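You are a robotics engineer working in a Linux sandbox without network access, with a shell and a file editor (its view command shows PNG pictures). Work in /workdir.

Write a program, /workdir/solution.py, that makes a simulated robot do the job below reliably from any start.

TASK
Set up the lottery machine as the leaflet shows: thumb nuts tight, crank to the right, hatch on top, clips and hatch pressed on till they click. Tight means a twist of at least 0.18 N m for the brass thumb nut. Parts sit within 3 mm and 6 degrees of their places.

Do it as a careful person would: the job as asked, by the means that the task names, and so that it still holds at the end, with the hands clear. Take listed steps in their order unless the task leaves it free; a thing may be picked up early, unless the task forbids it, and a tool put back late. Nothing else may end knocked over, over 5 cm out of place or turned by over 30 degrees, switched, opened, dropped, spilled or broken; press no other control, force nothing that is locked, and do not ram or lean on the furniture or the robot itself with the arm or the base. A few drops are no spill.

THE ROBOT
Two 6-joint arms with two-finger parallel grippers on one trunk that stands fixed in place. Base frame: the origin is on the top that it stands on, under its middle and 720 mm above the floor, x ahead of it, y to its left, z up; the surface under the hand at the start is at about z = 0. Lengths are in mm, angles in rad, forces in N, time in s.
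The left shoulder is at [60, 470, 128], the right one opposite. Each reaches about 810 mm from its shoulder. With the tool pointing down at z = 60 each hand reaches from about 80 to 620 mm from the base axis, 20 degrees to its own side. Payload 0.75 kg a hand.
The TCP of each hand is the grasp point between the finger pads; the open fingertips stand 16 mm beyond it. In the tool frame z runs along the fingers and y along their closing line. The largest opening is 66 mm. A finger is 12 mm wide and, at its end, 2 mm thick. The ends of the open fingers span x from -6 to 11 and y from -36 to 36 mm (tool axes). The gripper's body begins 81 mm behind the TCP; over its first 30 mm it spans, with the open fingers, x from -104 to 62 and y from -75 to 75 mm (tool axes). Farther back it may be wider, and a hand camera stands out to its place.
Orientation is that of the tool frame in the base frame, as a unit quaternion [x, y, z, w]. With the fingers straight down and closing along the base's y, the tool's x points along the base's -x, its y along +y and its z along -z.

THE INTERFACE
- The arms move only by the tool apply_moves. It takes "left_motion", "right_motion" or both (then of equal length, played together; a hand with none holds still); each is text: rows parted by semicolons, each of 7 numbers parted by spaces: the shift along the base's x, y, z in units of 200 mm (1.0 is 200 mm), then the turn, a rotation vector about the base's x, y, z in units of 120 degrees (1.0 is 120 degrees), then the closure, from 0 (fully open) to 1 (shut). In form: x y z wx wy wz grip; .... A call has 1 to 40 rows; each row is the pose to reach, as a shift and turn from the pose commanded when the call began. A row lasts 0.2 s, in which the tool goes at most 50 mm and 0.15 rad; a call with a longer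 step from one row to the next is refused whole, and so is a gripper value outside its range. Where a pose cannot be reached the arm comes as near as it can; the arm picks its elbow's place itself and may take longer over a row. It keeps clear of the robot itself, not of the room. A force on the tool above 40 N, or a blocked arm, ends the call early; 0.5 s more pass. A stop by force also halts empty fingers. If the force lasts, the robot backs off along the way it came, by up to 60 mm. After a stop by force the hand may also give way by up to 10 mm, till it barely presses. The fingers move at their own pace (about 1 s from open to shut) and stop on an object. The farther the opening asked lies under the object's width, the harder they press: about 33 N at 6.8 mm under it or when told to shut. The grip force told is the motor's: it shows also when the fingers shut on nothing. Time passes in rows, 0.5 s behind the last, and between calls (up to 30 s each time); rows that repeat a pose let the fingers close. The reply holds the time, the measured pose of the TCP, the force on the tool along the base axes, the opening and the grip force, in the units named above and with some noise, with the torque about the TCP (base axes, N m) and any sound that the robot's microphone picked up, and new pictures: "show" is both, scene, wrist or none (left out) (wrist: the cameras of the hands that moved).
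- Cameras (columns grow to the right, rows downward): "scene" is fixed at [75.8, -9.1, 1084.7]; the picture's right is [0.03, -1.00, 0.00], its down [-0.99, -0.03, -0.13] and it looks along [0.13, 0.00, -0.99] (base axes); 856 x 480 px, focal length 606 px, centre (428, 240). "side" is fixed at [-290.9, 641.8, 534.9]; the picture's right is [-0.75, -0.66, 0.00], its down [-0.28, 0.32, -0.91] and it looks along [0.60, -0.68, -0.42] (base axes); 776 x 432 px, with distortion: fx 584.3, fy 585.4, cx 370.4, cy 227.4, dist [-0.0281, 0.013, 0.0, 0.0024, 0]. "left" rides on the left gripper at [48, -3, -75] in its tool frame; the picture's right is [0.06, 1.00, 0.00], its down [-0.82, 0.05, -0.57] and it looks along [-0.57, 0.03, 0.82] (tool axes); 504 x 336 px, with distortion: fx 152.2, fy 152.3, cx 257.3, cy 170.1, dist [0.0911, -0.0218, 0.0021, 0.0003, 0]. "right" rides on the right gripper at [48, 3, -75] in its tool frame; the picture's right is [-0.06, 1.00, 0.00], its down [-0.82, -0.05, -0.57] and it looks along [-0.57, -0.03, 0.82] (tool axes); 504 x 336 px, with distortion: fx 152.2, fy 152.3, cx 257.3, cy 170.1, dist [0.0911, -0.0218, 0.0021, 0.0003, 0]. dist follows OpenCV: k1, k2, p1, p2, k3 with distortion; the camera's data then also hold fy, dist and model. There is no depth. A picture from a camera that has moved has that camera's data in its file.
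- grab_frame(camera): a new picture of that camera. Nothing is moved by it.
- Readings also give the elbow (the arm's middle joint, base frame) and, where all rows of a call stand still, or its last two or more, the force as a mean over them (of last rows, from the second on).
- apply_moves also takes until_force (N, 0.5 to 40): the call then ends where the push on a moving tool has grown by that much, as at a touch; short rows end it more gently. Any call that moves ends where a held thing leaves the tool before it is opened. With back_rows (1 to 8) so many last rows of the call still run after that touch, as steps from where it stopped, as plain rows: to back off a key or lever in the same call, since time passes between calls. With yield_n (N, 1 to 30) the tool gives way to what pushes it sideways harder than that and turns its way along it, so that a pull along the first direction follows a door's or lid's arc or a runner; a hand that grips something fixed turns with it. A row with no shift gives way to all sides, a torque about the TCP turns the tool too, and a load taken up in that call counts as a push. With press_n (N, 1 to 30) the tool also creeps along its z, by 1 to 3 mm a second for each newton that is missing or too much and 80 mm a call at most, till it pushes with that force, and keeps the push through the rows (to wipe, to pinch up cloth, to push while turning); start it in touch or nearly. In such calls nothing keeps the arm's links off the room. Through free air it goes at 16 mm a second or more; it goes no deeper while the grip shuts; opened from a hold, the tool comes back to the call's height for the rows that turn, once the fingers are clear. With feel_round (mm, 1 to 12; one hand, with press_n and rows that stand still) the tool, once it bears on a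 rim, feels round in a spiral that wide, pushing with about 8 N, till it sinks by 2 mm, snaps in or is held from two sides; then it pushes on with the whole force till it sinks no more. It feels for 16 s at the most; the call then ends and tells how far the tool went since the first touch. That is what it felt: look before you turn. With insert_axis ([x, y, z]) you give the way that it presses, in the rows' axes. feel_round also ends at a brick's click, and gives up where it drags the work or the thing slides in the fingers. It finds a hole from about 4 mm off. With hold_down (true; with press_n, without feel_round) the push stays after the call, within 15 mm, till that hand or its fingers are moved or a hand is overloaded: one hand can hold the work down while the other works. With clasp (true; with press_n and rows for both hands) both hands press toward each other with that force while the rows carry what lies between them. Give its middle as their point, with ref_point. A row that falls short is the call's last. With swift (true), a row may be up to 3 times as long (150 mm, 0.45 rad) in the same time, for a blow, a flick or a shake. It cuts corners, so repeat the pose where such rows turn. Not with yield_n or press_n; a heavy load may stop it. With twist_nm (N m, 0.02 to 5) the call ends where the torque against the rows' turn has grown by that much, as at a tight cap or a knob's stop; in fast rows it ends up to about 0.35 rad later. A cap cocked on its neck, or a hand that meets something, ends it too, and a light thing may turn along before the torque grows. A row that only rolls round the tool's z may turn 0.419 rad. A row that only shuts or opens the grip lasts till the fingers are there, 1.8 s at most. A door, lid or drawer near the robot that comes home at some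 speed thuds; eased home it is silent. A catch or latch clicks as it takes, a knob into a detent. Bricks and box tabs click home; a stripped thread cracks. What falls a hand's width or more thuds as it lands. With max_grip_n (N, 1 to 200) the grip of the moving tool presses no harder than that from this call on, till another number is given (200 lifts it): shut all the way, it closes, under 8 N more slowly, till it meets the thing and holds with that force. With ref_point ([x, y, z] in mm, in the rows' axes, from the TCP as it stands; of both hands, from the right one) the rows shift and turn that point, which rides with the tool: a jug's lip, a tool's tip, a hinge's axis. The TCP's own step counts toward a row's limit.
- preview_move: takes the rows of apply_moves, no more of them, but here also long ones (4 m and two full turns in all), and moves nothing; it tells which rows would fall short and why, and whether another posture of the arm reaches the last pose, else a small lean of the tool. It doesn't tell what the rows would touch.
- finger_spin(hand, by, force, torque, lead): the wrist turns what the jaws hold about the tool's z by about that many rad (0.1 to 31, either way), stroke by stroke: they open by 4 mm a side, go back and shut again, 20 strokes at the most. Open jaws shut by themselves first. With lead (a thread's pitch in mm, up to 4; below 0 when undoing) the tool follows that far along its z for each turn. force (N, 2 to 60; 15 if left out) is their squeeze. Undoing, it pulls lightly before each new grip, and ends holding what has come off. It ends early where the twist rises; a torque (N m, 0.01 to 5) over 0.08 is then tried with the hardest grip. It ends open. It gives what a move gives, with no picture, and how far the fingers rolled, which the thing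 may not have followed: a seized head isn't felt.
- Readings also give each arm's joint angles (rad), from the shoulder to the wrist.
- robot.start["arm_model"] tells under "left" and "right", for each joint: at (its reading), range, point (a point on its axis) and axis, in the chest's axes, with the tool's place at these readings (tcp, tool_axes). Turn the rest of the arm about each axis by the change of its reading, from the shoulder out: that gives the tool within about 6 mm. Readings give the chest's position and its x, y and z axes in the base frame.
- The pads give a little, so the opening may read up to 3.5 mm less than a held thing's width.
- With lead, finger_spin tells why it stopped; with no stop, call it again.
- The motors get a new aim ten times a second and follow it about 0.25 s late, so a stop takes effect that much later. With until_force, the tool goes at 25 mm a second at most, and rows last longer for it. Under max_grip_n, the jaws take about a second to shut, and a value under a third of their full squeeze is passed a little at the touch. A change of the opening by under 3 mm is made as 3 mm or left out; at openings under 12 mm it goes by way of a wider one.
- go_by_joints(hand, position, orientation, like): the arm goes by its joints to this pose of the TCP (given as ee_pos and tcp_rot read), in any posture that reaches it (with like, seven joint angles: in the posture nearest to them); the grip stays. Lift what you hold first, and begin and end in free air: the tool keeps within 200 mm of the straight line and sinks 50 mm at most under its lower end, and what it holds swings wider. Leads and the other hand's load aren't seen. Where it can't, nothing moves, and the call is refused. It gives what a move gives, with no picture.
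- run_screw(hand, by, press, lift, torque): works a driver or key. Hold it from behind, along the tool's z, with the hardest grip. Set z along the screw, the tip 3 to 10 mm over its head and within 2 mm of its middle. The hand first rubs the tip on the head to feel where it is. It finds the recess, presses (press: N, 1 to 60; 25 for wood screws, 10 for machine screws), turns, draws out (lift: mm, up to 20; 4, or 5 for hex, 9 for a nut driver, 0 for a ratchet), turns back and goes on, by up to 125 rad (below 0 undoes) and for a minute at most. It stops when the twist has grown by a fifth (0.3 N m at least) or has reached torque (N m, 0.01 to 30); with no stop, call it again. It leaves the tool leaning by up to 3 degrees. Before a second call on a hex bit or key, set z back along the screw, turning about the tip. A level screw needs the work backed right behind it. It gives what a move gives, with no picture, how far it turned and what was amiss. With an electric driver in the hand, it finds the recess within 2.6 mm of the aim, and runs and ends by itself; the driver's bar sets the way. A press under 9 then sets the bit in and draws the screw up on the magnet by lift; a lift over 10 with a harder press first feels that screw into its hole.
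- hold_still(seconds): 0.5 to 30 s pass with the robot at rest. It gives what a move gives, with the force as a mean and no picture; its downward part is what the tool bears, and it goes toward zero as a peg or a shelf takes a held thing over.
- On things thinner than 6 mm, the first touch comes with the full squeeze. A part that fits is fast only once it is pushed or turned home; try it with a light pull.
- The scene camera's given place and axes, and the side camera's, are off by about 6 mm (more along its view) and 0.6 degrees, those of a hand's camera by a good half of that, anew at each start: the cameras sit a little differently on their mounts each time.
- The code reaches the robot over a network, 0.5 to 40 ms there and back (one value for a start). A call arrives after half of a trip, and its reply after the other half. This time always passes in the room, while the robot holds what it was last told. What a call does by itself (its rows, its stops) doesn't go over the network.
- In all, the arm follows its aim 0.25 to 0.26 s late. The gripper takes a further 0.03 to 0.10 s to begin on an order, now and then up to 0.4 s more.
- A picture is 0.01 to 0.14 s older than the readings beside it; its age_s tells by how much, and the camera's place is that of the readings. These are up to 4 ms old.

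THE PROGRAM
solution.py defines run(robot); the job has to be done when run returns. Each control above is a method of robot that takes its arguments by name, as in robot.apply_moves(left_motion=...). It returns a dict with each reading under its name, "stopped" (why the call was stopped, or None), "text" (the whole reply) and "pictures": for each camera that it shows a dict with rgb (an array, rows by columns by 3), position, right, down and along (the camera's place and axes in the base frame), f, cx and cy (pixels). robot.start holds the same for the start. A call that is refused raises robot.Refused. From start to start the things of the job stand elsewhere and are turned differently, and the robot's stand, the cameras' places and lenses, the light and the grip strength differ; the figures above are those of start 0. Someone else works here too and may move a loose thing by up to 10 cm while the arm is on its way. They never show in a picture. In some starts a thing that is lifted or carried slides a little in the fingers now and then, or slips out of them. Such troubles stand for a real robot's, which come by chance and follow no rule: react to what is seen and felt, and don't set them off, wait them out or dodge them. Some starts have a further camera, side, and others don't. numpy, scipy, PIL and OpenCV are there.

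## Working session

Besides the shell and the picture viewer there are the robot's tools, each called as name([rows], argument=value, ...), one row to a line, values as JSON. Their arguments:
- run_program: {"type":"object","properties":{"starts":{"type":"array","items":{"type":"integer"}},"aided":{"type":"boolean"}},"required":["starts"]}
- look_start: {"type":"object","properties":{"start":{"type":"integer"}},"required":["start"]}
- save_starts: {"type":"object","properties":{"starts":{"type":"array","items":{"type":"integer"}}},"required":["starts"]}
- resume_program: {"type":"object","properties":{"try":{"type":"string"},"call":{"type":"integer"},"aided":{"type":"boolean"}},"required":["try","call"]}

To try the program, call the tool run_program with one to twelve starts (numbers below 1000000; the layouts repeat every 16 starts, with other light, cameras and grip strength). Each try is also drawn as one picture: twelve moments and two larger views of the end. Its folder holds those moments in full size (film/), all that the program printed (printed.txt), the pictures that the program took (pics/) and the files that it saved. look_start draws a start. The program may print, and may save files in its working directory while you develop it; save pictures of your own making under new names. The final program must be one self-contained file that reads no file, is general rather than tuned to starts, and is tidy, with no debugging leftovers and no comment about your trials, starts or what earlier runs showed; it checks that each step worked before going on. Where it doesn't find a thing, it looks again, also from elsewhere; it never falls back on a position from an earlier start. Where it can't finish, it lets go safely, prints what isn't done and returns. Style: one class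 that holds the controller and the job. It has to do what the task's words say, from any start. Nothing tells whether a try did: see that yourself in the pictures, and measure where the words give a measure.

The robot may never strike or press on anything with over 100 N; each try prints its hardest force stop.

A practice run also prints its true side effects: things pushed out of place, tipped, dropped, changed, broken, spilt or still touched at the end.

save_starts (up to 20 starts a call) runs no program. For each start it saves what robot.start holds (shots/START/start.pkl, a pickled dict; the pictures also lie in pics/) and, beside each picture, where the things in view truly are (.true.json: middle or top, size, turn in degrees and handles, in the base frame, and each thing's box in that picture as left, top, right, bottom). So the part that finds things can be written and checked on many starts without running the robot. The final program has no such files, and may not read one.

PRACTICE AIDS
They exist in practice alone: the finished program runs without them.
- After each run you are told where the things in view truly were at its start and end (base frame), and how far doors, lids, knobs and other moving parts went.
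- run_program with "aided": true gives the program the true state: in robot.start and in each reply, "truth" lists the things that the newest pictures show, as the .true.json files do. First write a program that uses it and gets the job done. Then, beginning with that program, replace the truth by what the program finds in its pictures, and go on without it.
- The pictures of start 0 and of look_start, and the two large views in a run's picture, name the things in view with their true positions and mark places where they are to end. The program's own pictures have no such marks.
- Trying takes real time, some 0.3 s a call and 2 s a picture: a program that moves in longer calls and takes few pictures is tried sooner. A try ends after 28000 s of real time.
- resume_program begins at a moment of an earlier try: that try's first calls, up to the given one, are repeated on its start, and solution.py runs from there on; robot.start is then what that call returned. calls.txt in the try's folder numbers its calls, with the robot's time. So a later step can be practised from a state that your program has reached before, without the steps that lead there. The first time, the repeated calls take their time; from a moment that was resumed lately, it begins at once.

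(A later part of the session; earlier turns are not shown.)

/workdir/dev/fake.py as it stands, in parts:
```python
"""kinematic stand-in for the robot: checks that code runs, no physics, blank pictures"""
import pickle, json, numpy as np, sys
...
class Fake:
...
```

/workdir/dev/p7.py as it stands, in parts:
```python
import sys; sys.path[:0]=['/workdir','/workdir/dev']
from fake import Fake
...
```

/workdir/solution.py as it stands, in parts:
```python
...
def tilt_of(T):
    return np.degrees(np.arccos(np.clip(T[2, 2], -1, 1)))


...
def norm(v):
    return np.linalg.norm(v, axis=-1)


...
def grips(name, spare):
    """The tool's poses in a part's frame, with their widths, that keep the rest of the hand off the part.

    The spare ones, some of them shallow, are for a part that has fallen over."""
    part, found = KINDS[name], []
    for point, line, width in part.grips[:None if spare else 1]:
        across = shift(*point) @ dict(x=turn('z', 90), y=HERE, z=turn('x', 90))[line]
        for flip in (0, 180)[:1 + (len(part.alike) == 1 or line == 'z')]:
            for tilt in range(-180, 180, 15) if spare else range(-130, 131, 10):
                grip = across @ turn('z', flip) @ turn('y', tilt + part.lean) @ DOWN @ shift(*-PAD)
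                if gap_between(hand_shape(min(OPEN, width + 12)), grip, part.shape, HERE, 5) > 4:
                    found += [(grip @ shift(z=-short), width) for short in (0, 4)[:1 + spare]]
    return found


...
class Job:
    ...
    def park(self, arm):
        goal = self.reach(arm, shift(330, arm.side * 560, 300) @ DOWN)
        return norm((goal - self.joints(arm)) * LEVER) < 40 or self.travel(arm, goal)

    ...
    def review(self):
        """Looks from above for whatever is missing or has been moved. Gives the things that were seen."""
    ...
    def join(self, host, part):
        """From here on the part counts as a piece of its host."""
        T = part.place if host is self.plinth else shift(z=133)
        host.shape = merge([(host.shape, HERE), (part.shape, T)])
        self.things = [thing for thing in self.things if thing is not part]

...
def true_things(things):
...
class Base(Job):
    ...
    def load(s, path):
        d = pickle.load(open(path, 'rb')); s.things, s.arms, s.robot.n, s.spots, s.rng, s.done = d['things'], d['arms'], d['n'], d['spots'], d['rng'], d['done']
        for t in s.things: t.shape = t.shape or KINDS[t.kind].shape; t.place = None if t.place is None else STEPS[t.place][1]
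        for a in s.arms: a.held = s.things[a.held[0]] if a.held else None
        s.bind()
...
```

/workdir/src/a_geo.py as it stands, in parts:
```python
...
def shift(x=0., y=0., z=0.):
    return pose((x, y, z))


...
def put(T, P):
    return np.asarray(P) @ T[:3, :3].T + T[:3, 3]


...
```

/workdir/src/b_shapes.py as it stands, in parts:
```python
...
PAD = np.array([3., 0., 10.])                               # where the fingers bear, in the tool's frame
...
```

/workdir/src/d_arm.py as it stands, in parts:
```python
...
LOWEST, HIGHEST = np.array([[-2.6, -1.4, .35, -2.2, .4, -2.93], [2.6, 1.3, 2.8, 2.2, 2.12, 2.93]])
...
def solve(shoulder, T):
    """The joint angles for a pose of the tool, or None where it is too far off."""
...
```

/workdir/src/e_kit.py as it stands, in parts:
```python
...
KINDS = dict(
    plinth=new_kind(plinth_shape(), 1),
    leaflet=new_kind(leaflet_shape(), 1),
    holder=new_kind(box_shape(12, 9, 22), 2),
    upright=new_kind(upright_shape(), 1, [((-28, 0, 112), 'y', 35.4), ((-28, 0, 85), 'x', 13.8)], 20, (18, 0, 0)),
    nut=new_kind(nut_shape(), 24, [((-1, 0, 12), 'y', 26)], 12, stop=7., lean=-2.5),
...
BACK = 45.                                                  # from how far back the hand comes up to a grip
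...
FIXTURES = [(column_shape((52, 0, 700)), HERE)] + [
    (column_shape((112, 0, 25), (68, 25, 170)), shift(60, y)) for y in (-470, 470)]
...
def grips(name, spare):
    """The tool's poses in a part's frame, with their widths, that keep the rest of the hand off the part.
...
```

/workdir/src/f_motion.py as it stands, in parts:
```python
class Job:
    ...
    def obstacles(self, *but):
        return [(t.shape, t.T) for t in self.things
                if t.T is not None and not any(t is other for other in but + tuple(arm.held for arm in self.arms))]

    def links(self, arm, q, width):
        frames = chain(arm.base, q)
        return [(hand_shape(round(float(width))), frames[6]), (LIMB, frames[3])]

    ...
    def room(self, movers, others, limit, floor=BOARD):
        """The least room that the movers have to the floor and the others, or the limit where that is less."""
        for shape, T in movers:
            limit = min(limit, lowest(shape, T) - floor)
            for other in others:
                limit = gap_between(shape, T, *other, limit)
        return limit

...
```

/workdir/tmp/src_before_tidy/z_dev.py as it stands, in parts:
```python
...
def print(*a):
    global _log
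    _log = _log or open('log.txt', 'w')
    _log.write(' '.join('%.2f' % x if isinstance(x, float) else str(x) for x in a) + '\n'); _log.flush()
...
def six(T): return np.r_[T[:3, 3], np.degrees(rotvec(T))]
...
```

```bash
cd /workdir; sed -n '1,/^s.holder=part.T/p' dev/p7.py > dev/p8.py; cat >> dev/p8.py <<'E'
print('holder', six(s.holder).round(), 'place', six(place).round())
for g,w in grips('sign',True):
    if w>10 and g[2,2]<-.4 and g[1,2]<0 and put(g,PAD)[1]>4:
      print((put(g,PAD)).round(), g[:3,2].round(1))
      for name,T in (('holder',s.holder),('place',place)):
        for arm in s.arms:
            for A in KINDS['sign'].alike:
                tool=T@A@g
                stops=[tool@shift(z=-b) for b in (0,BACK)]+[shift(z=30)@tool]
                qs=[solve(arm.base,t) for t in stops]
                if all(q is not None for q in qs):
                    bad=[int(j) for j in range(6) if any(q[j]<LOWEST[j]+.04 or q[j]>HIGHEST[j]-.04 for q in qs)]
                    print('  ',name,arm.name,tool[:3,2].round(1),qs[0].round(2),qs[1].round(2),'bad',bad,'room things %.0f fixtures %.0f'%tuple(min(s.room(s.links(arm,q,26),o,50) for q in qs) for o in (s.obstacles(part),FIXTURES)))
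E
cd tmp; timeout 200 python3 ../dev/p8.py 12
```

```text
holder [ 385. -400.    8.    0.    0.  -90.] place [246.  40.  22.   0.   0. -90.]
[ 0.  5. 73.] [-0.  -0.7 -0.7]
   holder right [-0.7 -0.  -0.7] [0.14 0.76 1.22 0.11 1.93 0.14] [0.14 0.83 0.99 0.11 2.1  0.15] bad [4] room things 39 fixtures 50
   holder right [ 0.7 -0.  -0.7] [ 0.39 -0.12  2.44 -1.31  0.28 -1.55] [ 0.47 -0.34  2.46 -0.87  0.43 -1.97] bad [4] room things 39 fixtures 37
   place left [-0.7 -0.  -0.7] [-0.9   0.98  0.78 -0.62  1.87 -0.94] [-0.86  1.08  0.49 -0.65  2.05 -1.02] bad [] room things -11 fixtures 50
   place left [ 0.7 -0.  -0.7] [-1.5   0.58  1.49  0.87  1.18  1.25] [-1.57  0.53  1.45  0.83  1.29  1.27] bad [] room things 37 fixtures -27
   place right [ 0.7 -0.  -0.7] [ 1.51  0.83  1.06 -0.82  1.31 -1.38] [ 1.57  0.79  1.01 -0.8   1.41 -1.4 ] bad [] room things 37 fixtures -27
[ 0.  6. 72.] [-0.  -0.9 -0.5]
   holder right [-0.9 -0.  -0.5] [0.14 0.94 1.07 0.14 2.17 0.15] [0.13 1.06 0.76 0.16 2.36 0.17] bad [4] room things 36 fixtures 36
   holder right [ 0.9 -0.  -0.5] [ 0.48 -0.04  2.6  -2.32  0.58 -0.48] [ 0.63 -0.29  2.67 -1.87  0.56 -0.87] bad [3] room things 36 fixtures 18
   place left [-0.9 -0.  -0.5] [-0.85  1.13  0.64 -0.82  2.04 -0.98] [-0.8   1.34  0.16 -0.94  2.26 -1.19] bad [1, 2, 4] room things -11 fixtures 50
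   place left [ 0.9 -0.  -0.5] [-1.58  0.65  1.54  1.13  1.28  1.01] [-1.67  0.62  1.51  1.07  1.38  1.04] bad [] room things 39 fixtures -41
   place right [ 0.9 -0.  -0.5] [ 1.58  0.89  1.11 -1.09  1.37 -1.19] [ 1.65  0.86  1.08 -1.05  1.46 -1.21] bad [] room things 39 fixtures -44
```

```bash
cd /workdir; cp solution.py tmp/sol_dev.py; sed -i 's/for tilt in range(-180, 180, 15) if spare else range(-130, 131, 10):/for tilt in range(-180, 180, 10) if spare else range(-130, 131, 10):/' solution.py; cd tmp; timeout 100 python3 ../dev/p7.py 12 | head -8; (timeout 400 python3 ../dev/p4.py 12 sign > p4a.txt &  timeout 400 python3 ../dev/p4.py 5 sign > p4b.txt; wait); cat p4a.txt p4b.txt
```

```text
164
13/[ 0  2 70] z[-0.  -0.6 -0.8] cam[-0.  -0.8  0.6] holder [('r', 0)] place [] flat 0
13/[ 0  5 73] z[-0.  -0.6 -0.8] cam[-0.  -0.8  0.6] holder [('r', 0)] place [] flat 0
13/[ 0  2 70] z[-0.  -0.8 -0.6] cam[-0.  -0.6  0.8] holder [] place [] flat 0
13/[ 0  6 73] z[-0.  -0.8 -0.6] cam[-0.  -0.6  0.8] holder [] place [] flat 9
13/[ 0  2 70] z[-0.  -0.9 -0.5] cam[-0.  -0.5  0.9] holder [] place [] flat 0
13/[ 0  6 72] z[-0.  -0.9 -0.5] cam[-0.  -0.5  0.9] holder [] place [] flat 9
13/[ 0  2 70] z[-0.  -0.9 -0.3] cam[-0.  -0.3  0.9] holder [] place [] flat 0
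sign up [0. 0. 1.] tilt 0 wobbly  ok 1s| ok 1s| ok 1s
sign up [0. 1. 0.] tilt 90 steady  90 90 90 90 90 14s| 90 90 90 90 90 13s| 90 90 90 90 90 14s
sign up [-1.   0.   0.2] tilt 77 steady  ok 1s| ok 1s| ok 1s
sign up [ 0.  0. -1.] tilt 180 wobbly  77 ok 4s| 77 ok 3s| 77 ok 4s
sign up [0. 0. 1.] tilt 0 wobbly  ok 1s| ok 1s| ok 1s
sign up [0. 1. 0.] tilt 90 steady  90 90 90 90 90 14s| 90 90 90 90 90 15s| 90 90 90 90 90 15s
sign up [-1.   0.   0.2] tilt 77 steady  ok 1s| ok 1s| ok 1s
sign up [ 0.  0. -1.] tilt 180 wobbly  77 ok 4s| 77 ok 3s| 90 90 90 90 90 9s
```

```bash
cd /workdir; cp tmp/sol_dev.py solution.py; ls shots | tr '\n' ' '; cat > dev/f5.py <<'E'
"""scene detection of all things on saved starts: f5.py from to"""
import sys; sys.path[:0]=['/workdir','/workdir/dev']
from fake import Fake
from solution import *
from builtins import print
for st in sys.argv[1:]:
    r=Fake(int(st)); s=Base(r); t0=time.time()
    s.review()
    out=[]
    tr=true_things(r.start['truth'])
    for t in s.things:
        c=[norm(put(t.T,t.shape.centroid)[:2]-put(u.T,u.shape.centroid)[:2]) for u in tr if u.kind==t.kind] if t.T is not None else []
        e=min(c) if c else None
        if e is None or e>15 or t.kind=='sign': out.append('%s %s%s'%(t.kind,'--' if e is None else '%.0f'%e, '' if t.T is None else ' tilt %.0f z %.0f'%(tilt_of(t.T),t.T[2,3])))
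    print(st,'; '.join(out),'%.0fs'%(time.time()-t0),flush=True)
E
cd tmp; (timeout 550 python3 ../dev/f5.py 0 1 2 3 4 5 6 7 > a.txt 2>&1 & timeout 550 python3 ../dev/f5.py 8 9 10 11 12 13 14 15 > b.txt 2>&1; wait); cat a.txt b.txt
```

```text
0 1 10 11 12 13 14 15 2 3 4 5 6 7 8 9 0 upright --; sign 6 tilt 0 z 8; clip -- 27s
1 upright --; sign 6 tilt 0 z 8 20s
2 plinth 17 tilt 0 z 0; dish 16 tilt 4 z 0; nut 16 tilt 0 z -0; upright --; sign 19 tilt 0 z 8; clip 16 tilt 11 z 6; clip -- 21s
3 plinth 20 tilt 0 z 0; leaflet 22 tilt 0 z 0; drum 22 tilt 0 z 8; dish 19 tilt 0 z 8; hatch 20 tilt 0 z 8; nut 19 tilt 0 z 8; nut 19 tilt 0 z 8; bell 26 tilt 0 z 0; upright 20 tilt 0 z 8; upright 19 tilt 0 z 8; sign 18 tilt 0 z 8; clip 19 tilt 0 z 8; clip 22 tilt 0 z 0 24s
4 leaflet --; drum --; upright --; sign 14 tilt 0 z 8; clip -- 38s
5 plinth 18 tilt 0 z 0; leaflet --; drum 17 tilt 0 z -0; dish 19 tilt 0 z 8; hatch 17 tilt 0 z 8; nut 20 tilt 0 z 8; nut 18 tilt 0 z 8; upright 17 tilt 0 z 8; upright 17 tilt 0 z -0; sign 20 tilt 0 z 8; clip 17 tilt 0 z 8; clip -- 23s
6 sign 5 tilt 0 z 8; clip -- 38s
7 leaflet -- tilt 0 z 0; sign 11 tilt 0 z 8 11s
8 sign 11 tilt 0 z 8 27s
9 leaflet 17 tilt 0 z 0; drum 16 tilt 0 z 0; nut 17 tilt 0 z -0; nut 16 tilt 0 z -0; bell 16 tilt 0 z 8; upright 17 tilt 0 z -0; upright --; sign 14 tilt 0 z 8 25s
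10 leaflet -- tilt 0 z 0; sign 3 tilt 0 z 8 15s
11 upright --; sign 10 tilt 0 z 8 18s
12 leaflet 16 tilt 0 z 0; upright --; sign 11 tilt 0 z 8; clip -- 33s
13 plinth 18 tilt 0 z 0; drum 15 tilt 0 z 8; hatch 18 tilt 0 z 8; nut 15 tilt 0 z -0; nut 16 tilt 0 z -0; bell 17 tilt 0 z 8; upright 16 tilt 0 z 8; upright --; sign 18 tilt 0 z 8; clip 17 tilt 0 z 8; clip -- 24s
14 sign -- 22s
15 upright --; sign 13 tilt 0 z 8; clip -- 44s
```

```bash
cd /workdir; ls runs/045_start126/pics | grep scene | head; cat runs/045_start126/pics/$(ls runs/045_start126/pics | grep scene.json | head -2 | tail -1) | head -c 700; echo; grep -n -A14 'def new_view' src/c_vision.py; ls runs | grep -E 'start(14|30|46|78|94|110|126)$'
```

```text
000_scene.json
000_scene.png
004_scene.json
004_scene.png
041_scene.json
041_scene.png
063_scene.json
063_scene.png
064_scene.json
064_scene.png
{"position": [-18.6, 169.3, 1047.2], "right": [-0.5636, -0.826, 0.0], "down": [-0.8011, 0.5466, -0.2438], "along": [0.2014, -0.1374, -0.9698], "f": 466.5, "cx": 428.0, "cy": 240.0, "age_s": 0.054}
4:def new_view(picture):
5-    """One picture with its camera; T is the camera's pose."""
6-    U, _, V = np.linalg.svd(np.c_[picture['right'], picture['down'], picture['along']])
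7-    rgb = np.ascontiguousarray(picture['rgb'])
8-    return SimpleNamespace(
9-        rgb=rgb, tone=cv2.GaussianBlur(rgb.astype(np.float32), (0, 0), .6), size=np.array(rgb.shape[1::-1]),
10-        f=np.array([picture['f'], picture.get('fy', picture['f'])]), c=np.array([picture['cx'], picture['cy']]) - .45,
11-        dist=np.asarray(picture.get('dist', np.zeros(5)), float), T=pose(picture['position'], U @ V),
12-        robot=[], load=[], from_afar=False, distances=None, tints=None)
13-
14-
15-def project(v, P):
16-    """Pixels of points given in the camera's frame."""
17-    q = P[..., :2] / np.maximum(P[..., 2:], 1e-3)
18-    x, y = q[..., 0], q[..., 1]
025_start30
026_start46
031_start78
033_start94
036_start94
040_start110
041_start110
045_start126
```

View /workdir/shots/14/pics/000_scene.png

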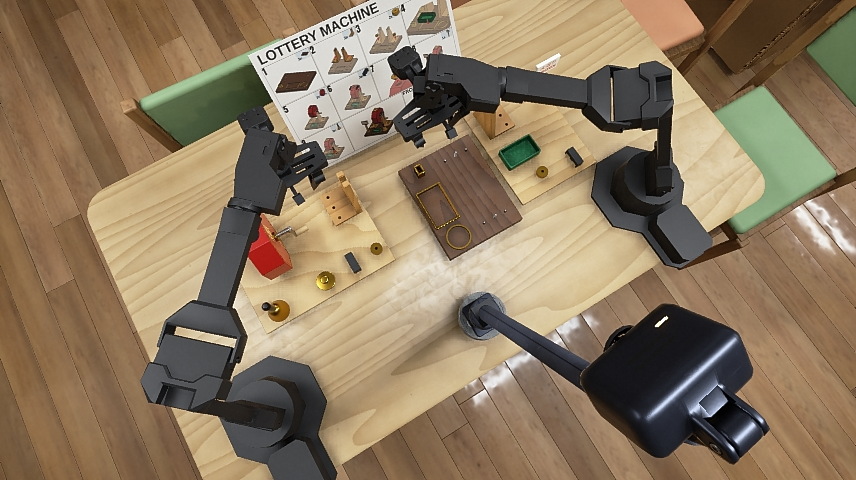

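```bash
cd /workdir; cat > dev/f6.py <<'E'
"""scene detection on parked-arm pictures: f6.py rundirs"""
import sys, json, glob; sys.path[:0]=['/workdir','/workdir/dev']
from fake import Fake
from solution import *
from builtins import print
for d in sys.argv[1:]:
    st=int(d.split('start')[1])%16
    r=Fake(st); s=Base(r); t0=time.time()
    for a in s.arms: s.park(a)
    f=sorted(glob.glob(d+'/pics/*_scene.png'))[1]
    pic=json.load(open(f[:-3]+'json')); pic['rgb']=np.array(Image.open(f).convert('RGB'))
    r.r['pictures']=dict(r.r['pictures'],scene=pic)
    s.review()
    out=[]
    tr=true_things(r.start['truth'])
    for t in s.things:
        c=[norm(put(t.T,t.shape.centroid)[:2]-put(u.T,u.shape.centroid)[:2]) for u in tr if u.kind==t.kind] if t.T is not None else []
        e=min(c) if c else None
        if t.T is None or t.kind=='sign': out.append('%s %s%s'%(t.kind,'--' if e is None else '%.0f'%e, '' if t.T is None else ' %s'%six(t.T).round()))
    print(d[-12:],st,'; '.join(out),'%.0fs'%(time.time()-t0),flush=True)
E
cd tmp; R=/workdir/runs; (timeout 550 python3 ../dev/f6.py $R/045_start11[2-8] > a.txt 2>&1 & timeout 550 python3 ../dev/f6.py $R/045_start119 $R/045_start12? $R/041_start110 $R/043_start107 > b.txt 2>&1; wait); cat a.txt b.txt
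```

```text
045_start112 0 sign 9 [ 388. -392.    8.    0.   -0.   90.] 13s
045_start113 1 sign 10 [ 382. -410.    8.    0.    0.   91.] 20s
045_start114 2 sign 4 [ 389. -399.    8.   -0.   -0.   89.] 22s
045_start115 3 sign 10 [ 394. -395.    8.   -0.   -0.   91.] 14s
045_start116 4 sign 10 [ 380. -391.    8.    0.   -0.   93.] 24s
045_start117 5 sign 9 [ 383. -391.    8.   -0.    0.   90.] 19s
045_start118 6 sign 7 [ 390. -495.    8.   -0.   -0.   93.] 8s
045_start119 7 sign 4 [ 381. -300.    8.   -0.    0.   89.] 12s
045_start120 8 sign 5 [ 389. -397.    8.    0.   -0.   92.] 11s
045_start121 9 sign 18 [ 389. -382.    8.   -0.   -0.   90.] 13s
045_start122 10 sign 14 [ 398. -356.    8.   -0.    0.   90.] 8s
045_start126 14 sign 9 [ 390. -393.    8.    0.   -0.   90.] 8s
Traceback (most recent call last):
  File "/workdir/tmp/../dev/f6.py", line 10, in <module>
    f=sorted(glob.glob(d+'/pics/*_scene.png'))[1]
      ~~~~~~~~~~~~~~~~~~~~~~~~~~~~~~~~~~~~~~~~^^^
IndexError: list index out of range
```

```bash
cd /workdir; ./mkfinal; python3 dev/lint.py; cp solution.py tmp/final_v2.py
```

```text
1999 solution.py
05c985bec7084c96dcbd2f0a395ccec7  solution.py
unused globals ['run']
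unused methods []
unknown self attrs set()
```

run_program(starts=[142,123,124,125,127,128,129,130,131,132,133,158], aided=false)

```text
start 142: the program ran to its end; ended at 1541 s after 688 calls; force stops 0; side effects: none; picture: runs/047_start142/film.png
truly, at the start (base frame, mm): lottery plinth middle [258.0, -105.0, 23.0], turned 179.0 degrees; drum upright middle [380.0, 138.0, 71.0], turned 90.0 degrees; drum upright middle [380.0, -278.0, 71.0], turned -90.0 degrees; red lottery drum middle [362.0, 299.0, 78.0], turned -90.0 degrees; green ball dish middle [275.0, -280.0, 19.0], turned -90.0 degrees; prize sign middle [385.0, -400.0, 78.0], turned -90.0 degrees; brass hand bell middle [236.0, 369.0, 55.0], turned 170.0 degrees; brass thumb nut middle [245.0, 120.0, 17.0], turned -90.0 degrees; black axle clip middle [245.0, 180.0, 18.0], turned -90.0 degrees; brass thumb nut middle [207.0, -298.0, 17.0], turned 53.0 degrees; black axle clip middle [200.0, -385.0, 18.0], turned -90.0 degrees; gold drum hatch middle [240.0, 250.0, 22.0], turned -90.0 degrees; lottery machine leaflet middle [568.0, -57.0, 133.0], turned -92.0 degrees; large lottery parts board middle [320.0, 255.0, 4.0], turned -90.0 degrees; small lottery parts board middle [295.0, -325.0, 15.0], turned -90.0 degrees
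truly, at the end (base frame, mm): lottery plinth middle [257.0, -107.0, 23.0], turned 179.0 degrees; drum upright middle [189.0, -146.0, 84.0], turned 180.0 degrees; drum upright middle [325.0, -147.0, 84.0], turned -1.0 degrees; red lottery drum middle [236.0, -146.0, 134.0], turned 180.0 degrees; green ball dish middle [259.0, -49.0, 33.0], turned -1.0 degrees; prize sign middle [348.0, -55.0, 92.0], turned 179.0 degrees; brass hand bell middle [172.0, -52.0, 69.0], turned 109.0 degrees; brass thumb nut middle [171.0, -145.0, 38.0], turned 55.0 degrees; black axle clip middle [217.0, -146.0, 150.0], turned 178.0 degrees; brass thumb nut middle [343.0, -148.0, 38.0], turned 175.0 degrees; black axle clip middle [297.0, -147.0, 150.0], turned 180.0 degrees; gold drum hatch middle [257.0, -146.0, 210.0], turned 69.0 degrees; small lottery parts board middle [295.0, -325.0, 15.0], turned -90.0 degrees; large lottery parts board middle [320.0, 255.0, 4.0], turned -90.0 degrees
upright: the right hand did not get through
upright: the right hand was stopped

start 123: the program ran to its end; ended at 1368 s after 471 calls; force stops 0; side effects: none; picture: runs/047_start123/film.png
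truly, at the start (base frame, mm): lottery plinth middle [278.0, -52.0, 23.0], turned -95.0 degrees; drum upright middle [380.0, 138.0, 71.0], turned 90.0 degrees; drum upright middle [380.0, -278.0, 71.0], turned -90.0 degrees; red lottery drum middle [362.0, 299.0, 78.0], turned -90.0 degrees; green ball dish middle [275.0, -280.0, 19.0], turned -90.0 degrees; prize sign middle [385.0, -400.0, 78.0], turned -90.0 degrees; brass hand bell middle [34.0, 279.0, 47.0], turned 133.0 degrees; brass thumb nut middle [245.0, 120.0, 17.0], turned -90.0 degrees; black axle clip middle [245.0, 180.0, 18.0], turned -90.0 degrees; brass thumb nut middle [195.0, -295.0, 17.0], turned -90.0 degrees; black axle clip middle [112.0, -320.0, 10.0], turned -136.0 degrees; gold drum hatch middle [240.0, 250.0, 22.0], turned -90.0 degrees; large lottery parts board middle [320.0, 255.0, 4.0], turned -90.0 degrees; lottery machine leaflet middle [555.0, -50.0, 133.0], turned -90.0 degrees; small lottery parts board middle [295.0, -325.0, 15.0], turned -90.0 degrees
truly, at the end (base frame, mm): lottery plinth middle [278.0, -52.0, 23.0], turned -95.0 degrees; drum upright middle [324.0, 12.0, 84.0], turned 85.0 degrees; drum upright middle [312.0, -123.0, 85.0], turned -95.0 degrees; red lottery drum middle [362.0, 299.0, 78.0], turned -90.0 degrees; green ball dish middle [275.0, -280.0, 19.0], turned -90.0 degrees; prize sign middle [385.0, -400.0, 78.0], turned -90.0 degrees; brass hand bell middle [34.0, 279.0, 47.0], turned 133.0 degrees; brass thumb nut middle [325.0, 30.0, 38.0], turned -131.0 degrees; black axle clip middle [245.0, 180.0, 18.0], turned -90.0 degrees; brass thumb nut middle [310.0, -141.0, 39.0], turned -141.0 degrees; black axle clip middle [112.0, -320.0, 10.0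], turned -136.0 degrees; gold drum hatch middle [240.0, 250.0, 22.0], turned -90.0 degrees; small lottery parts board middle [295.0, -325.0, 15.0], turned -90.0 degrees; large lottery parts board middle [320.0, 255.0, 4.0], turned -90.0 degrees
nut: the right hand did not get through
nut: the nut is not on its stud
nut: the nut is not on its stud
nut: the nut is not on its stud
nut: the nut is not on its stud
nut: there is no way to bring the nut to its place
nut: there is no way to bring the nut to its place
nut: there is no way to bring the nut to its place
nut: there is no way to bring the nut to its place
nut: there is no way to bring the nut to its place
nut: there is no way to bring the nut to its place
Not done: nut, dish, drum, drum, clip, clip, drum, hatch, drum, sign, bell, drum

start 124: the program ran to its end; ended at 1735 s after 628 calls; force stops 0; side effects: none; picture: runs/047_start124/film.png
truly, at the start (base frame, mm): lottery plinth middle [300.0, -50.0, 23.0], turned -90.0 degrees; drum upright middle [380.0, 138.0, 71.0], turned 90.0 degrees; drum upright middle [380.0, -278.0, 71.0], turned -90.0 degrees; red lottery drum middle [362.0, 299.0, 78.0], turned -90.0 degrees; green ball dish middle [297.0, -227.0, 19.0], turned -93.0 degrees; prize sign middle [385.0, -400.0, 78.0], turned -90.0 degrees; brass hand bell middle [188.0, 321.0, 52.0], turned 17.0 degrees; brass thumb nut middle [245.0, 120.0, 17.0], turned -90.0 degrees; black axle clip middle [245.0, 180.0, 18.0], turned -90.0 degrees; brass thumb nut middle [190.0, -279.0, 17.0], turned 24.0 degrees; black axle clip middle [200.0, -385.0, 18.0], turned -90.0 degrees; gold drum hatch middle [230.0, 242.0, 22.0], turned -141.0 degrees; large lottery parts board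 middle [320.0, 255.0, 4.0], turned -90.0 degrees; lottery machine leaflet middle [565.0, -76.0, 133.0], turned -92.0 degrees; small lottery parts board middle [295.0, -325.0, 15.0], turned -90.0 degrees
truly, at the end (base frame, mm): lottery plinth middle [300.0, -50.0, 23.0], turned -90.0 degrees; drum upright middle [340.0, 18.0, 84.0], turned 91.0 degrees; drum upright middle [340.0, -118.0, 85.0], turned -90.0 degrees; red lottery drum middle [340.0, -71.0, 134.0], turned -89.0 degrees; green ball dish middle [242.0, -50.0, 33.0], turned 90.0 degrees; prize sign middle [246.0, 40.0, 92.0], turned -90.0 degrees; brass hand bell middle [246.0, -137.0, 69.0], turned 139.0 degrees; brass thumb nut middle [340.0, 36.0, 38.0], turned -123.0 degrees; black axle clip middle [340.0, -10.0, 150.0], turned 90.0 degrees; brass thumb nut middle [340.0, -136.0, 38.0], turned 48.0 degrees; black axle clip middle [340.0, -90.0, 150.0], turned 90.0 degrees; gold drum hatch middle [341.0, -50.0, 210.0], turned 61.0 degrees; small lottery parts board middle [295.0, -325.0, 15.0], turned -90.0 degrees; large lottery parts board middle [320.0, 255.0, 4.0], turned -90.0 degrees
upright: the upright is not where it was
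upright: the upright is not where it was

start 125: the program ran to its end; ended at 1339 s after 670 calls; force stops 0; side effects: none; picture: runs/047_start125/film.png
truly, at the start (base frame, mm): lottery plinth middle [294.0, -50.0, 23.0], turned -89.0 degrees; drum upright middle [380.0, 138.0, 71.0], turned 90.0 degrees; drum upright middle [380.0, -278.0, 71.0], turned -90.0 degrees; red lottery drum middle [362.0, 299.0, 78.0], turned -90.0 degrees; green ball dish middle [278.0, -238.0, 19.0], turned 73.0 degrees; prize sign middle [385.0, -400.0, 78.0], turned -90.0 degrees; brass hand bell middle [210.0, 353.0, 55.0], turned -69.0 degrees; brass thumb nut middle [245.0, 120.0, 17.0], turned -90.0 degrees; black axle clip middle [245.0, 180.0, 18.0], turned -90.0 degrees; brass thumb nut middle [181.0, -295.0, 17.0], turned -118.0 degrees; black axle clip middle [200.0, -385.0, 18.0], turned -90.0 degrees; gold drum hatch middle [240.0, 250.0, 22.0], turned -90.0 degrees; lottery machine leaflet middle [563.0, -55.0, 133.0], turned -89.0 degrees; large lottery parts board middle [320.0, 255.0, 4.0], turned -90.0 degrees; small lottery parts board middle [295.0, -325.0, 15.0], turned -90.0 degrees
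truly, at the end (base frame, mm): lottery plinth middle [294.0, -50.0, 23.0], turned -89.0 degrees; drum upright middle [334.0, 18.0, 84.0], turned 91.0 degrees; drum upright middle [335.0, -118.0, 84.0], turned -90.0 degrees; red lottery drum middle [335.0, -71.0, 134.0], turned -88.0 degrees; green ball dish middle [236.0, -50.0, 33.0], turned 91.0 degrees; prize sign middle [239.0, 39.0, 92.0], turned -89.0 degrees; brass hand bell middle [241.0, -138.0, 69.0], turned -4.0 degrees; brass thumb nut middle [333.0, 36.0, 38.0], turned -124.0 degrees; black axle clip middle [334.0, -10.0, 150.0], turned 91.0 degrees; brass thumb nut middle [335.0, -136.0, 38.0], turned -96.0 degrees; black axle clip middle [335.0, -90.0, 150.0], turned 90.0 degrees; gold drum hatch middle [333.0, -51.0, 210.0], turned 97.0 degrees; small lottery parts board middle [295.0, -325.0, 15.0], turned -90.0 degrees; large lottery parts board middle [320.0, 255.0, 4.0], turned -90.0 degrees

start 127: the program ran to its end; ended at 1722 s after 915 calls; force stops 0; side effects: none; picture: runs/047_start127/film.png
truly, at the start (base frame, mm): lottery plinth middle [278.0, -169.0, 23.0], turned -82.0 degrees; drum upright middle [380.0, 38.0, 71.0], turned 90.0 degrees; drum upright middle [380.0, -378.0, 71.0], turned -90.0 degrees; red lottery drum middle [362.0, 199.0, 78.0], turned -90.0 degrees; green ball dish middle [280.0, -406.0, 19.0], turned 169.0 degrees; prize sign middle [385.0, -500.0, 78.0], turned -90.0 degrees; brass hand bell middle [187.0, 244.0, 52.0], turned 10.0 degrees; brass thumb nut middle [233.0, 36.0, 17.0], turned -33.0 degrees; black axle clip middle [245.0, 80.0, 18.0], turned -90.0 degrees; brass thumb nut middle [184.0, -356.0, 17.0], turned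 -168.0 degrees; black axle clip middle [218.0, -482.0, 18.0], turned 95.0 degrees; gold drum hatch middle [240.0, 150.0, 22.0], turned -90.0 degrees; large lottery parts board middle [320.0, 155.0, 4.0], turned -90.0 degrees; lottery machine leaflet middle [558.0, -173.0, 133.0], turned -89.0 degrees; small lottery parts board middle [295.0, -425.0, 15.0], turned -90.0 degrees
truly, at the end (base frame, mm): lottery plinth middle [282.0, -163.0, 23.0], turned -78.0 degrees; drum upright middle [308.0, -88.0, 84.0], turned 102.0 degrees; drum upright middle [335.0, -221.0, 85.0], turned -78.0 degrees; red lottery drum middle [326.0, -175.0, 134.0], turned -78.0 degrees; green ball dish middle [225.0, -174.0, 33.0], turned 102.0 degrees; prize sign middle [211.0, -86.0, 92.0], turned 102.0 degrees; brass hand bell middle [247.0, -258.0, 69.0], turned -85.0 degrees; brass thumb nut middle [304.0, -71.0, 38.0], turned 159.0 degrees; black axle clip middle [329.0, -194.0, 150.0], turned -78.0 degrees; brass thumb nut middle [338.0, -239.0, 38.0], turned -119.0 degrees; black axle clip middle [406.0, -552.0, 10.0], turned -96.0 degrees; gold drum hatch middle [323.0, -154.0, 210.0], turned -33.0 degrees; small lottery parts board middle [295.0, -425.0, 15.0], turned -90.0 degrees
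clip: the clip does not sit in the hand
clip: the clip cannot be gripped as planned
clip: the clip does not go in
clip: the clip does not go in
clip: the grip does not suit
clip: the grip does not suit
clip: the clip does not go in

start 128: the program ran to its end; ended at 1522 s after 661 calls; force stops 0; side effects: none; picture: runs/047_start128/film.png
truly, at the start (base frame, mm): lottery plinth middle [291.0, -60.0, 23.0], turned -93.0 degrees; drum upright middle [380.0, 138.0, 71.0], turned 90.0 degrees; drum upright middle [380.0, -278.0, 71.0], turned -90.0 degrees; red lottery drum middle [362.0, 299.0, 78.0], turned -90.0 degrees; green ball dish middle [253.0, -286.0, 19.0], turned -85.0 degrees; prize sign middle [385.0, -400.0, 78.0], turned -90.0 degrees; brass hand bell middle [186.0, 322.0, 51.0], turned 81.0 degrees; brass thumb nut middle [245.0, 120.0, 17.0], turned -90.0 degrees; black axle clip middle [245.0, 180.0, 18.0], turned -90.0 degrees; brass thumb nut middle [185.0, -253.0, 17.0], turned -35.0 degrees; black axle clip middle [200.0, -385.0, 18.0], turned -90.0 degrees; gold drum hatch middle [240.0, 250.0, 22.0], turned -90.0 degrees; large lottery parts board middle [320.0, 255.0, 4.0], turned -90.0 degrees; lottery machine leaflet middle [571.0, -92.0, 133.0], turned -94.0 degrees; small lottery parts board middle [295.0, -325.0, 15.0], turned -90.0 degrees
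truly, at the end (base frame, mm): lottery plinth middle [291.0, -60.0, 23.0], turned -93.0 degrees; drum upright middle [336.0, 5.0, 84.0], turned 87.0 degrees; drum upright middle [328.0, -130.0, 84.0], turned -93.0 degrees; red lottery drum middle [331.0, -83.0, 134.0], turned -93.0 degrees; green ball dish middle [234.0, -57.0, 33.0], turned -93.0 degrees; prize sign middle [243.0, 33.0, 92.0], turned -94.0 degrees; brass hand bell middle [232.0, -144.0, 69.0], turned -144.0 degrees; brass thumb nut middle [336.0, 23.0, 38.0], turned -131.0 degrees; black axle clip middle [334.0, -23.0, 150.0], turned 87.0 degrees; brass thumb nut middle [326.0, -148.0, 38.0], turned 5.0 degrees; black axle clip middle [329.0, -102.0, 150.0], turned 86.0 degrees; gold drum hatch middle [333.0, -62.0, 210.0], turned 92.0 degrees; small lottery parts board middle [295.0, -325.0, 15.0], turned -90.0 degrees; large lottery parts board middle [320.0, 255.0, 4.0], turned -90.0 degrees

start 129: the program ran to its end; ended at 1356 s after 652 calls; force stops 0; side effects: none; picture: runs/047_start129/film.png
truly, at the start (base frame, mm): lottery plinth middle [292.0, -68.0, 23.0], turned -88.0 degrees; drum upright middle [380.0, 138.0, 71.0], turned 90.0 degrees; drum upright middle [380.0, -278.0, 71.0], turned -90.0 degrees; red lottery drum middle [362.0, 299.0, 78.0], turned -90.0 degrees; green ball dish middle [275.0, -280.0, 19.0], turned -90.0 degrees; prize sign middle [385.0, -400.0, 78.0], turned -90.0 degrees; brass hand bell middle [211.0, 364.0, 55.0], turned 172.0 degrees; brass thumb nut middle [245.0, 120.0, 17.0], turned -90.0 degrees; black axle clip middle [245.0, 180.0, 18.0], turned -90.0 degrees; brass thumb nut middle [184.0, -260.0, 17.0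], turned 9.0 degrees; black axle clip middle [127.0, -306.0, 10.0], turned 36.0 degrees; gold drum hatch middle [240.0, 250.0, 22.0], turned -90.0 degrees; lottery machine leaflet middle [567.0, -98.0, 133.0], turned -91.0 degrees; large lottery parts board middle [320.0, 255.0, 4.0], turned -90.0 degrees; small lottery parts board middle [295.0, -325.0, 15.0], turned -90.0 degrees
truly, at the end (base frame, mm): lottery plinth middle [292.0, -68.0, 23.0], turned -89.0 degrees; drum upright middle [331.0, 1.0, 84.0], turned 91.0 degrees; drum upright middle [335.0, -134.0, 85.0], turned -89.0 degrees; red lottery drum middle [334.0, -87.0, 134.0], turned -88.0 degrees; green ball dish middle [235.0, -69.0, 33.0], turned -88.0 degrees; prize sign middle [236.0, 21.0, 92.0], turned -89.0 degrees; brass hand bell middle [240.0, -156.0, 69.0], turned -123.0 degrees; brass thumb nut middle [330.0, 19.0, 38.0], turned -122.0 degrees; black axle clip middle [332.0, -27.0, 150.0], turned 91.0 degrees; brass thumb nut middle [334.0, -153.0, 38.0], turned 42.0 degrees; black axle clip middle [334.0, -106.0, 150.0], turned -88.0 degrees; gold drum hatch middle [333.0, -66.0, 210.0], turned 98.0 degrees; small lottery parts board middle [295.0, -325.0, 15.0], turned -90.0 degrees; large lottery parts board middle [320.0, 255.0, 4.0], turned -90.0 degrees

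start 130: the program ran to its end; ended at 1338 s after 667 calls; force stops 0; side effects: none; picture: runs/047_start130/film.png
truly, at the start (base frame, mm): lottery plinth middle [289.0, -67.0, 23.0], turned -88.0 degrees; drum upright middle [380.0, 138.0, 71.0], turned 90.0 degrees; drum upright middle [380.0, -278.0, 71.0], turned -90.0 degrees; red lottery drum middle [362.0, 299.0, 78.0], turned -90.0 degrees; green ball dish middle [275.0, -280.0, 19.0], turned -90.0 degrees; prize sign middle [385.0, -400.0, 78.0], turned -90.0 degrees; brass hand bell middle [185.0, 329.0, 51.0], turned -109.0 degrees; brass thumb nut middle [245.0, 120.0, 17.0], turned -90.0 degrees; black axle clip middle [245.0, 180.0, 18.0], turned -90.0 degrees; brass thumb nut middle [205.0, -259.0, 17.0], turned -123.0 degrees; black axle clip middle [200.0, -385.0, 18.0], turned -90.0 degrees; gold drum hatch middle [240.0, 250.0, 22.0], turned -90.0 degrees; large lottery parts board middle [320.0, 255.0, 4.0], turned -90.0 degrees; lottery machine leaflet middle [555.0, -100.0, 133.0], turned -90.0 degrees; small lottery parts board middle [295.0, -325.0, 15.0], turned -90.0 degrees
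truly, at the end (base frame, mm): lottery plinth middle [289.0, -67.0, 23.0], turned -88.0 degrees; drum upright middle [327.0, 2.0, 84.0], turned 92.0 degrees; drum upright middle [331.0, -133.0, 84.0], turned -88.0 degrees; red lottery drum middle [330.0, -87.0, 134.0], turned -87.0 degrees; green ball dish middle [231.0, -68.0, 33.0], turned -88.0 degrees; prize sign middle [231.0, 22.0, 92.0], turned -88.0 degrees; brass hand bell middle [237.0, -155.0, 69.0], turned -3.0 degrees; brass thumb nut middle [326.0, 21.0, 38.0], turned -121.0 degrees; black axle clip middle [328.0, -25.0, 150.0], turned 92.0 degrees; brass thumb nut middle [332.0, -151.0, 38.0], turned -78.0 degrees; black axle clip middle [331.0, -105.0, 150.0], turned 93.0 degrees; gold drum hatch middle [330.0, -66.0, 210.0], turned 98.0 degrees; small lottery parts board middle [295.0, -325.0, 15.0], turned -90.0 degrees; large lottery parts board middle [320.0, 255.0, 4.0], turned -90.0 degrees

start 131: the program ran to its end; ended at 1492 s after 669 calls; force stops 0; side effects: none; picture: runs/047_start131/film.png
truly, at the start (base frame, mm): lottery plinth middle [267.0, -60.0, 23.0], turned -103.0 degrees; drum upright middle [367.0, 147.0, 71.0], turned 91.0 degrees; drum upright middle [380.0, -278.0, 71.0], turned -90.0 degrees; red lottery drum middle [347.0, 307.0, 78.0], turned -89.0 degrees; green ball dish middle [275.0, -280.0, 19.0], turned -90.0 degrees; prize sign middle [385.0, -400.0, 78.0], turned -90.0 degrees; brass hand bell middle [228.0, 386.0, 55.0], turned 118.0 degrees; brass thumb nut middle [233.0, 127.0, 17.0], turned -89.0 degrees; black axle clip middle [232.0, 187.0, 18.0], turned -89.0 degrees; brass thumb nut middle [180.0, -253.0, 17.0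], turned -77.0 degrees; black axle clip middle [200.0, -385.0, 18.0], turned -90.0 degrees; gold drum hatch middle [226.0, 257.0, 22.0], turned -89.0 degrees; large lottery parts board middle [306.0, 263.0, 4.0], turned -89.0 degrees; lottery machine leaflet middle [558.0, -47.0, 133.0], turned -90.0 degrees; small lottery parts board middle [295.0, -325.0, 15.0], turned -90.0 degrees
truly, at the end (base frame, mm): lottery plinth middle [267.0, -60.0, 23.0], turned -103.0 degrees; drum upright middle [321.0, -2.0, 84.0], turned 76.0 degrees; drum upright middle [291.0, -135.0, 84.0], turned -103.0 degrees; red lottery drum middle [301.0, -89.0, 134.0], turned -102.0 degrees; green ball dish middle [211.0, -46.0, 33.0], turned -103.0 degrees; prize sign middle [235.0, 40.0, 92.0], turned -104.0 degrees; brass hand bell middle [194.0, -130.0, 69.0], turned 16.0 degrees; brass thumb nut middle [326.0, 15.0, 38.0], turned -135.0 degrees; black axle clip middle [315.0, -30.0, 150.0], turned 77.0 degrees; brass thumb nut middle [286.0, -153.0, 38.0], turned -72.0 degrees; black axle clip middle [297.0, -108.0, 150.0], turned 77.0 degrees; gold drum hatch middle [306.0, -69.0, 210.0], turned 99.0 degrees; small lottery parts board middle [295.0, -325.0, 15.0], turned -90.0 degrees; large lottery parts board middle [306.0, 263.0, 4.0], turned -89.0 degrees

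start 132: the program ran to its end; ended at 1444 s after 676 calls; force stops 0; side effects: none; picture: runs/047_start132/film.png
truly, at the start (base frame, mm): lottery plinth middle [294.0, -61.0, 23.0], turned -92.0 degrees; drum upright middle [380.0, 138.0, 71.0], turned 90.0 degrees; drum upright middle [380.0, -278.0, 71.0], turned -90.0 degrees; red lottery drum middle [362.0, 299.0, 78.0], turned -90.0 degrees; green ball dish middle [292.0, -286.0, 19.0], turned 93.0 degrees; prize sign middle [385.0, -400.0, 78.0], turned -90.0 degrees; brass hand bell middle [187.0, 335.0, 52.0], turned 136.0 degrees; brass thumb nut middle [245.0, 120.0, 17.0], turned -90.0 degrees; black axle clip middle [245.0, 180.0, 18.0], turned -90.0 degrees; brass thumb nut middle [195.0, -295.0, 17.0], turned -90.0 degrees; black axle clip middle [200.0, -385.0, 18.0], turned -90.0 degrees; gold drum hatch middle [240.0, 250.0, 22.0], turned -90.0 degrees; lottery machine leaflet middle [555.0, -50.0, 133.0], turned -90.0 degrees; large lottery parts board middle [320.0, 255.0, 4.0], turned -90.0 degrees; small lottery parts board middle [295.0, -325.0, 15.0], turned -90.0 degrees
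truly, at the end (base frame, mm): lottery plinth middle [295.0, -61.0, 23.0], turned -92.0 degrees; drum upright middle [338.0, 5.0, 84.0], turned 89.0 degrees; drum upright middle [333.0, -130.0, 84.0], turned -92.0 degrees; red lottery drum middle [335.0, -84.0, 134.0], turned -92.0 degrees; green ball dish middle [237.0, -60.0, 33.0], turned 88.0 degrees; prize sign middle [244.0, 30.0, 92.0], turned -92.0 degrees; brass hand bell middle [238.0, -145.0, 69.0], turned -134.0 degrees; brass thumb nut middle [337.0, 23.0, 38.0], turned -125.0 degrees; black axle clip middle [337.0, -23.0, 150.0], turned 87.0 degrees; brass thumb nut middle [332.0, -149.0, 38.0], turned -99.0 degrees; black axle clip middle [334.0, -102.0, 150.0], turned 88.0 degrees; gold drum hatch middle [335.0, -63.0, 210.0], turned 100.0 degrees; small lottery parts board middle [295.0, -325.0, 15.0], turned -90.0 degrees; large lottery parts board middle [320.0, 255.0, 4.0], turned -90.0 degrees

start 133: the program ran to its end; ended at 1464 s after 675 calls; force stops 0; side effects: none; picture: runs/047_start133/film.png
truly, at the start (base frame, mm): lottery plinth middle [300.0, -50.0, 23.0], turned -90.0 degrees; drum upright middle [380.0, 138.0, 71.0], turned 90.0 degrees; drum upright middle [380.0, -278.0, 71.0], turned -90.0 degrees; red lottery drum middle [362.0, 299.0, 78.0], turned -90.0 degrees; green ball dish middle [260.0, -228.0, 19.0], turned -169.0 degrees; prize sign middle [385.0, -400.0, 78.0], turned -90.0 degrees; brass hand bell middle [178.0, 335.0, 50.0], turned -51.0 degrees; brass thumb nut middle [245.0, 120.0, 17.0], turned -90.0 degrees; black axle clip middle [245.0, 180.0, 18.0], turned -90.0 degrees; brass thumb nut middle [176.0, -293.0, 17.0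], turned 76.0 degrees; black axle clip middle [223.0, -374.0, 18.0], turned -137.0 degrees; gold drum hatch middle [227.0, 256.0, 22.0], turned 54.0 degrees; large lottery parts board middle [320.0, 255.0, 4.0], turned -90.0 degrees; lottery machine leaflet middle [574.0, -55.0, 133.0], turned -93.0 degrees; small lottery parts board middle [295.0, -325.0, 15.0], turned -90.0 degrees
truly, at the end (base frame, mm): lottery plinth middle [300.0, -50.0, 23.0], turned -90.0 degrees; drum upright middle [340.0, 18.0, 84.0], turned 90.0 degrees; drum upright middle [341.0, -118.0, 84.0], turned -90.0 degrees; red lottery drum middle [341.0, -71.0, 134.0], turned -89.0 degrees; green ball dish middle [242.0, -50.0, 33.0], turned -89.0 degrees; prize sign middle [246.0, 40.0, 92.0], turned -91.0 degrees; brass hand bell middle [246.0, -137.0, 69.0], turned 39.0 degrees; brass thumb nut middle [340.0, 36.0, 38.0], turned -130.0 degrees; black axle clip middle [340.0, -10.0, 150.0], turned 90.0 degrees; brass thumb nut middle [340.0, -136.0, 38.0], turned 95.0 degrees; black axle clip middle [341.0, -90.0, 150.0], turned -90.0 degrees; gold drum hatch middle [341.0, -50.0, 210.0], turned -121.0 degrees; small lottery parts board middle [294.0, -325.0, 15.0], turned -90.0 degrees; large lottery parts board middle [320.0, 255.0, 4.0], turned -90.0 degrees
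clip: the right hand was stopped
clip: the right hand was stopped

start 158: the program ran to its end; ended at 1400 s after 640 calls; force stops 3, the hardest at 40 N; side effects: none; picture: runs/047_start158/film.png
truly, at the start (base frame, mm): lottery plinth middle [258.0, -105.0, 23.0], turned 179.0 degrees; drum upright middle [380.0, 138.0, 71.0], turned 90.0 degrees; drum upright middle [380.0, -278.0, 71.0], turned -90.0 degrees; red lottery drum middle [362.0, 299.0, 78.0], turned -90.0 degrees; green ball dish middle [275.0, -280.0, 19.0], turned -90.0 degrees; prize sign middle [385.0, -400.0, 78.0], turned -90.0 degrees; brass hand bell middle [236.0, 369.0, 55.0], turned 170.0 degrees; brass thumb nut middle [245.0, 120.0, 17.0], turned -90.0 degrees; black axle clip middle [245.0, 180.0, 18.0], turned -90.0 degrees; brass thumb nut middle [207.0, -298.0, 17.0], turned 53.0 degrees; black axle clip middle [200.0, -385.0, 18.0], turned -90.0 degrees; gold drum hatch middle [240.0, 250.0, 22.0], turned -90.0 degrees; large lottery parts board middle [320.0, 255.0, 4.0], turned -90.0 degrees; lottery machine leaflet middle [568.0, -57.0, 133.0], turned -92.0 degrees; small lottery parts board middle [295.0, -325.0, 15.0], turned -90.0 degrees
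truly, at the end (base frame, mm): lottery plinth middle [258.0, -106.0, 23.0], turned 179.0 degrees; drum upright middle [190.0, -146.0, 84.0], turned 180.0 degrees; drum upright middle [326.0, -147.0, 85.0], turned -1.0 degrees; red lottery drum middle [238.0, -146.0, 134.0], turned -180.0 degrees; green ball dish middle [259.0, -49.0, 33.0], turned -1.0 degrees; prize sign middle [349.0, -53.0, 92.0], turned 179.0 degrees; brass hand bell middle [172.0, -50.0, 69.0], turned 124.0 degrees; brass thumb nut middle [172.0, -145.0, 38.0], turned -46.0 degrees; black axle clip middle [218.0, -146.0, 150.0], turned 180.0 degrees; brass thumb nut middle [344.0, -147.0, 38.0], turned -179.0 degrees; black axle clip middle [298.0, -146.0, 150.0], turned 179.0 degrees; gold drum hatch middle [259.0, -146.0, 210.0], turned 29.0 degrees; small lottery parts board middle [295.0, -325.0, 15.0], turned -90.0 degrees; large lottery parts board middle [320.0, 255.0, 4.0], turned -90.0 degrees
upright: the upright cannot be gripped as planned
hatch: the hatch is seen in another place at each look
```

```bash
cd /workdir; ls runs/047_start123; cat runs/047_start123/printed.txt; wc -l runs/047_start123/calls.txt; sed -n '1,5p' runs/047_start123/calls.txt | cut -c1-200; ls runs/047_start123/pics | grep png | tr '\n' ' '
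```

```text
calls.txt
film
film.png
pics
printed.txt
solution.py
nut: the right hand did not get through
nut: the nut is not on its stud
nut: the nut is not on its stud
nut: the nut is not on its stud
nut: the nut is not on its stud
nut: there is no way to bring the nut to its place
nut: there is no way to bring the nut to its place
nut: there is no way to bring the nut to its place
nut: there is no way to bring the nut to its place
nut: there is no way to bring the nut to its place
nut: there is no way to bring the nut to its place
Not done: nut, dish, drum, drum, clip, clip, drum, hatch, drum, sign, bell, drum
471 runs/047_start123/calls.txt
1 4.6 s apply_moves
2 10.2 s apply_moves
3 10.2 s grab_frame
4 30.0 s apply_moves
5 33.1 s apply_moves
000_left.png 000_right.png 000_scene.png 000_side.png 004_scene.png 008_left.png 011_left.png 013_left.png 017_left.png 019_left.png 022_left.png 025_left.png 029_scene.png 032_right.png 034_right.png 037_right.png 040_right.png 043_right.png 045_right.png 048_right.png 051_scene.png 052_scene.png 055_left.png 062_left.png 064_left.png 066_left.png 077_left.png 078_scene.png 082_right.png 089_right.png 091_right.png 097_right.png 105_right.png 106_scene.png 110_left.png 116_left.png 119_left.png 122_left.png 128_left.png 149_left.png 170_left.png 183_left.png 194_left.png 206_left.png 218_left.png 230_left.png 241_scene.png 245_right.png 247_right.png 254_right.png 261_scene.png 262_scene.png 264_right.png 270_right.png 274_right.png 276_right.png 281_right.png 287_scene.png 290_right.png 292_right.png 298_scene.png 301_right.png 305_right.png 311_scene.png 314_right.png 320_scene.png 322_right.png 325_left.png 329_right.png 332_left.png 335_right.png 338_left.png 342_right.png 345_left.png 348_right.png 351_scene.png 356_scene.png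 358_left.png 360_left.png 363_right.png 366_left.png 370_right.png 373_left.png 376_right.png 380_left.png 383_right.png 385_scene.png 390_scene.png 392_left.png 394_left.png 397_right.png 400_left.png 404_right.png 407_left.png 410_right.png 413_left.png 417_right.png 419_scene.png 424_scene.png 426_left.png 428_left.png 431_right.png 434_left.png 437_right.png 441_left.png 444_right.png 447_left.png 450_right.png 453_scene.png 458_scene.png 460_left.png 462_left.png 465_right.png 468_left.png 471_right.png 475_left.png 478_right.png 481_left.png 484_right.png 486_scene.png 491_scene.png 493_left.png 495_left.png 498_right.png 501_left.png 504_right.png 507_left.png 511_right.png 514_left.png 517_right.png 519_scene.png 
```

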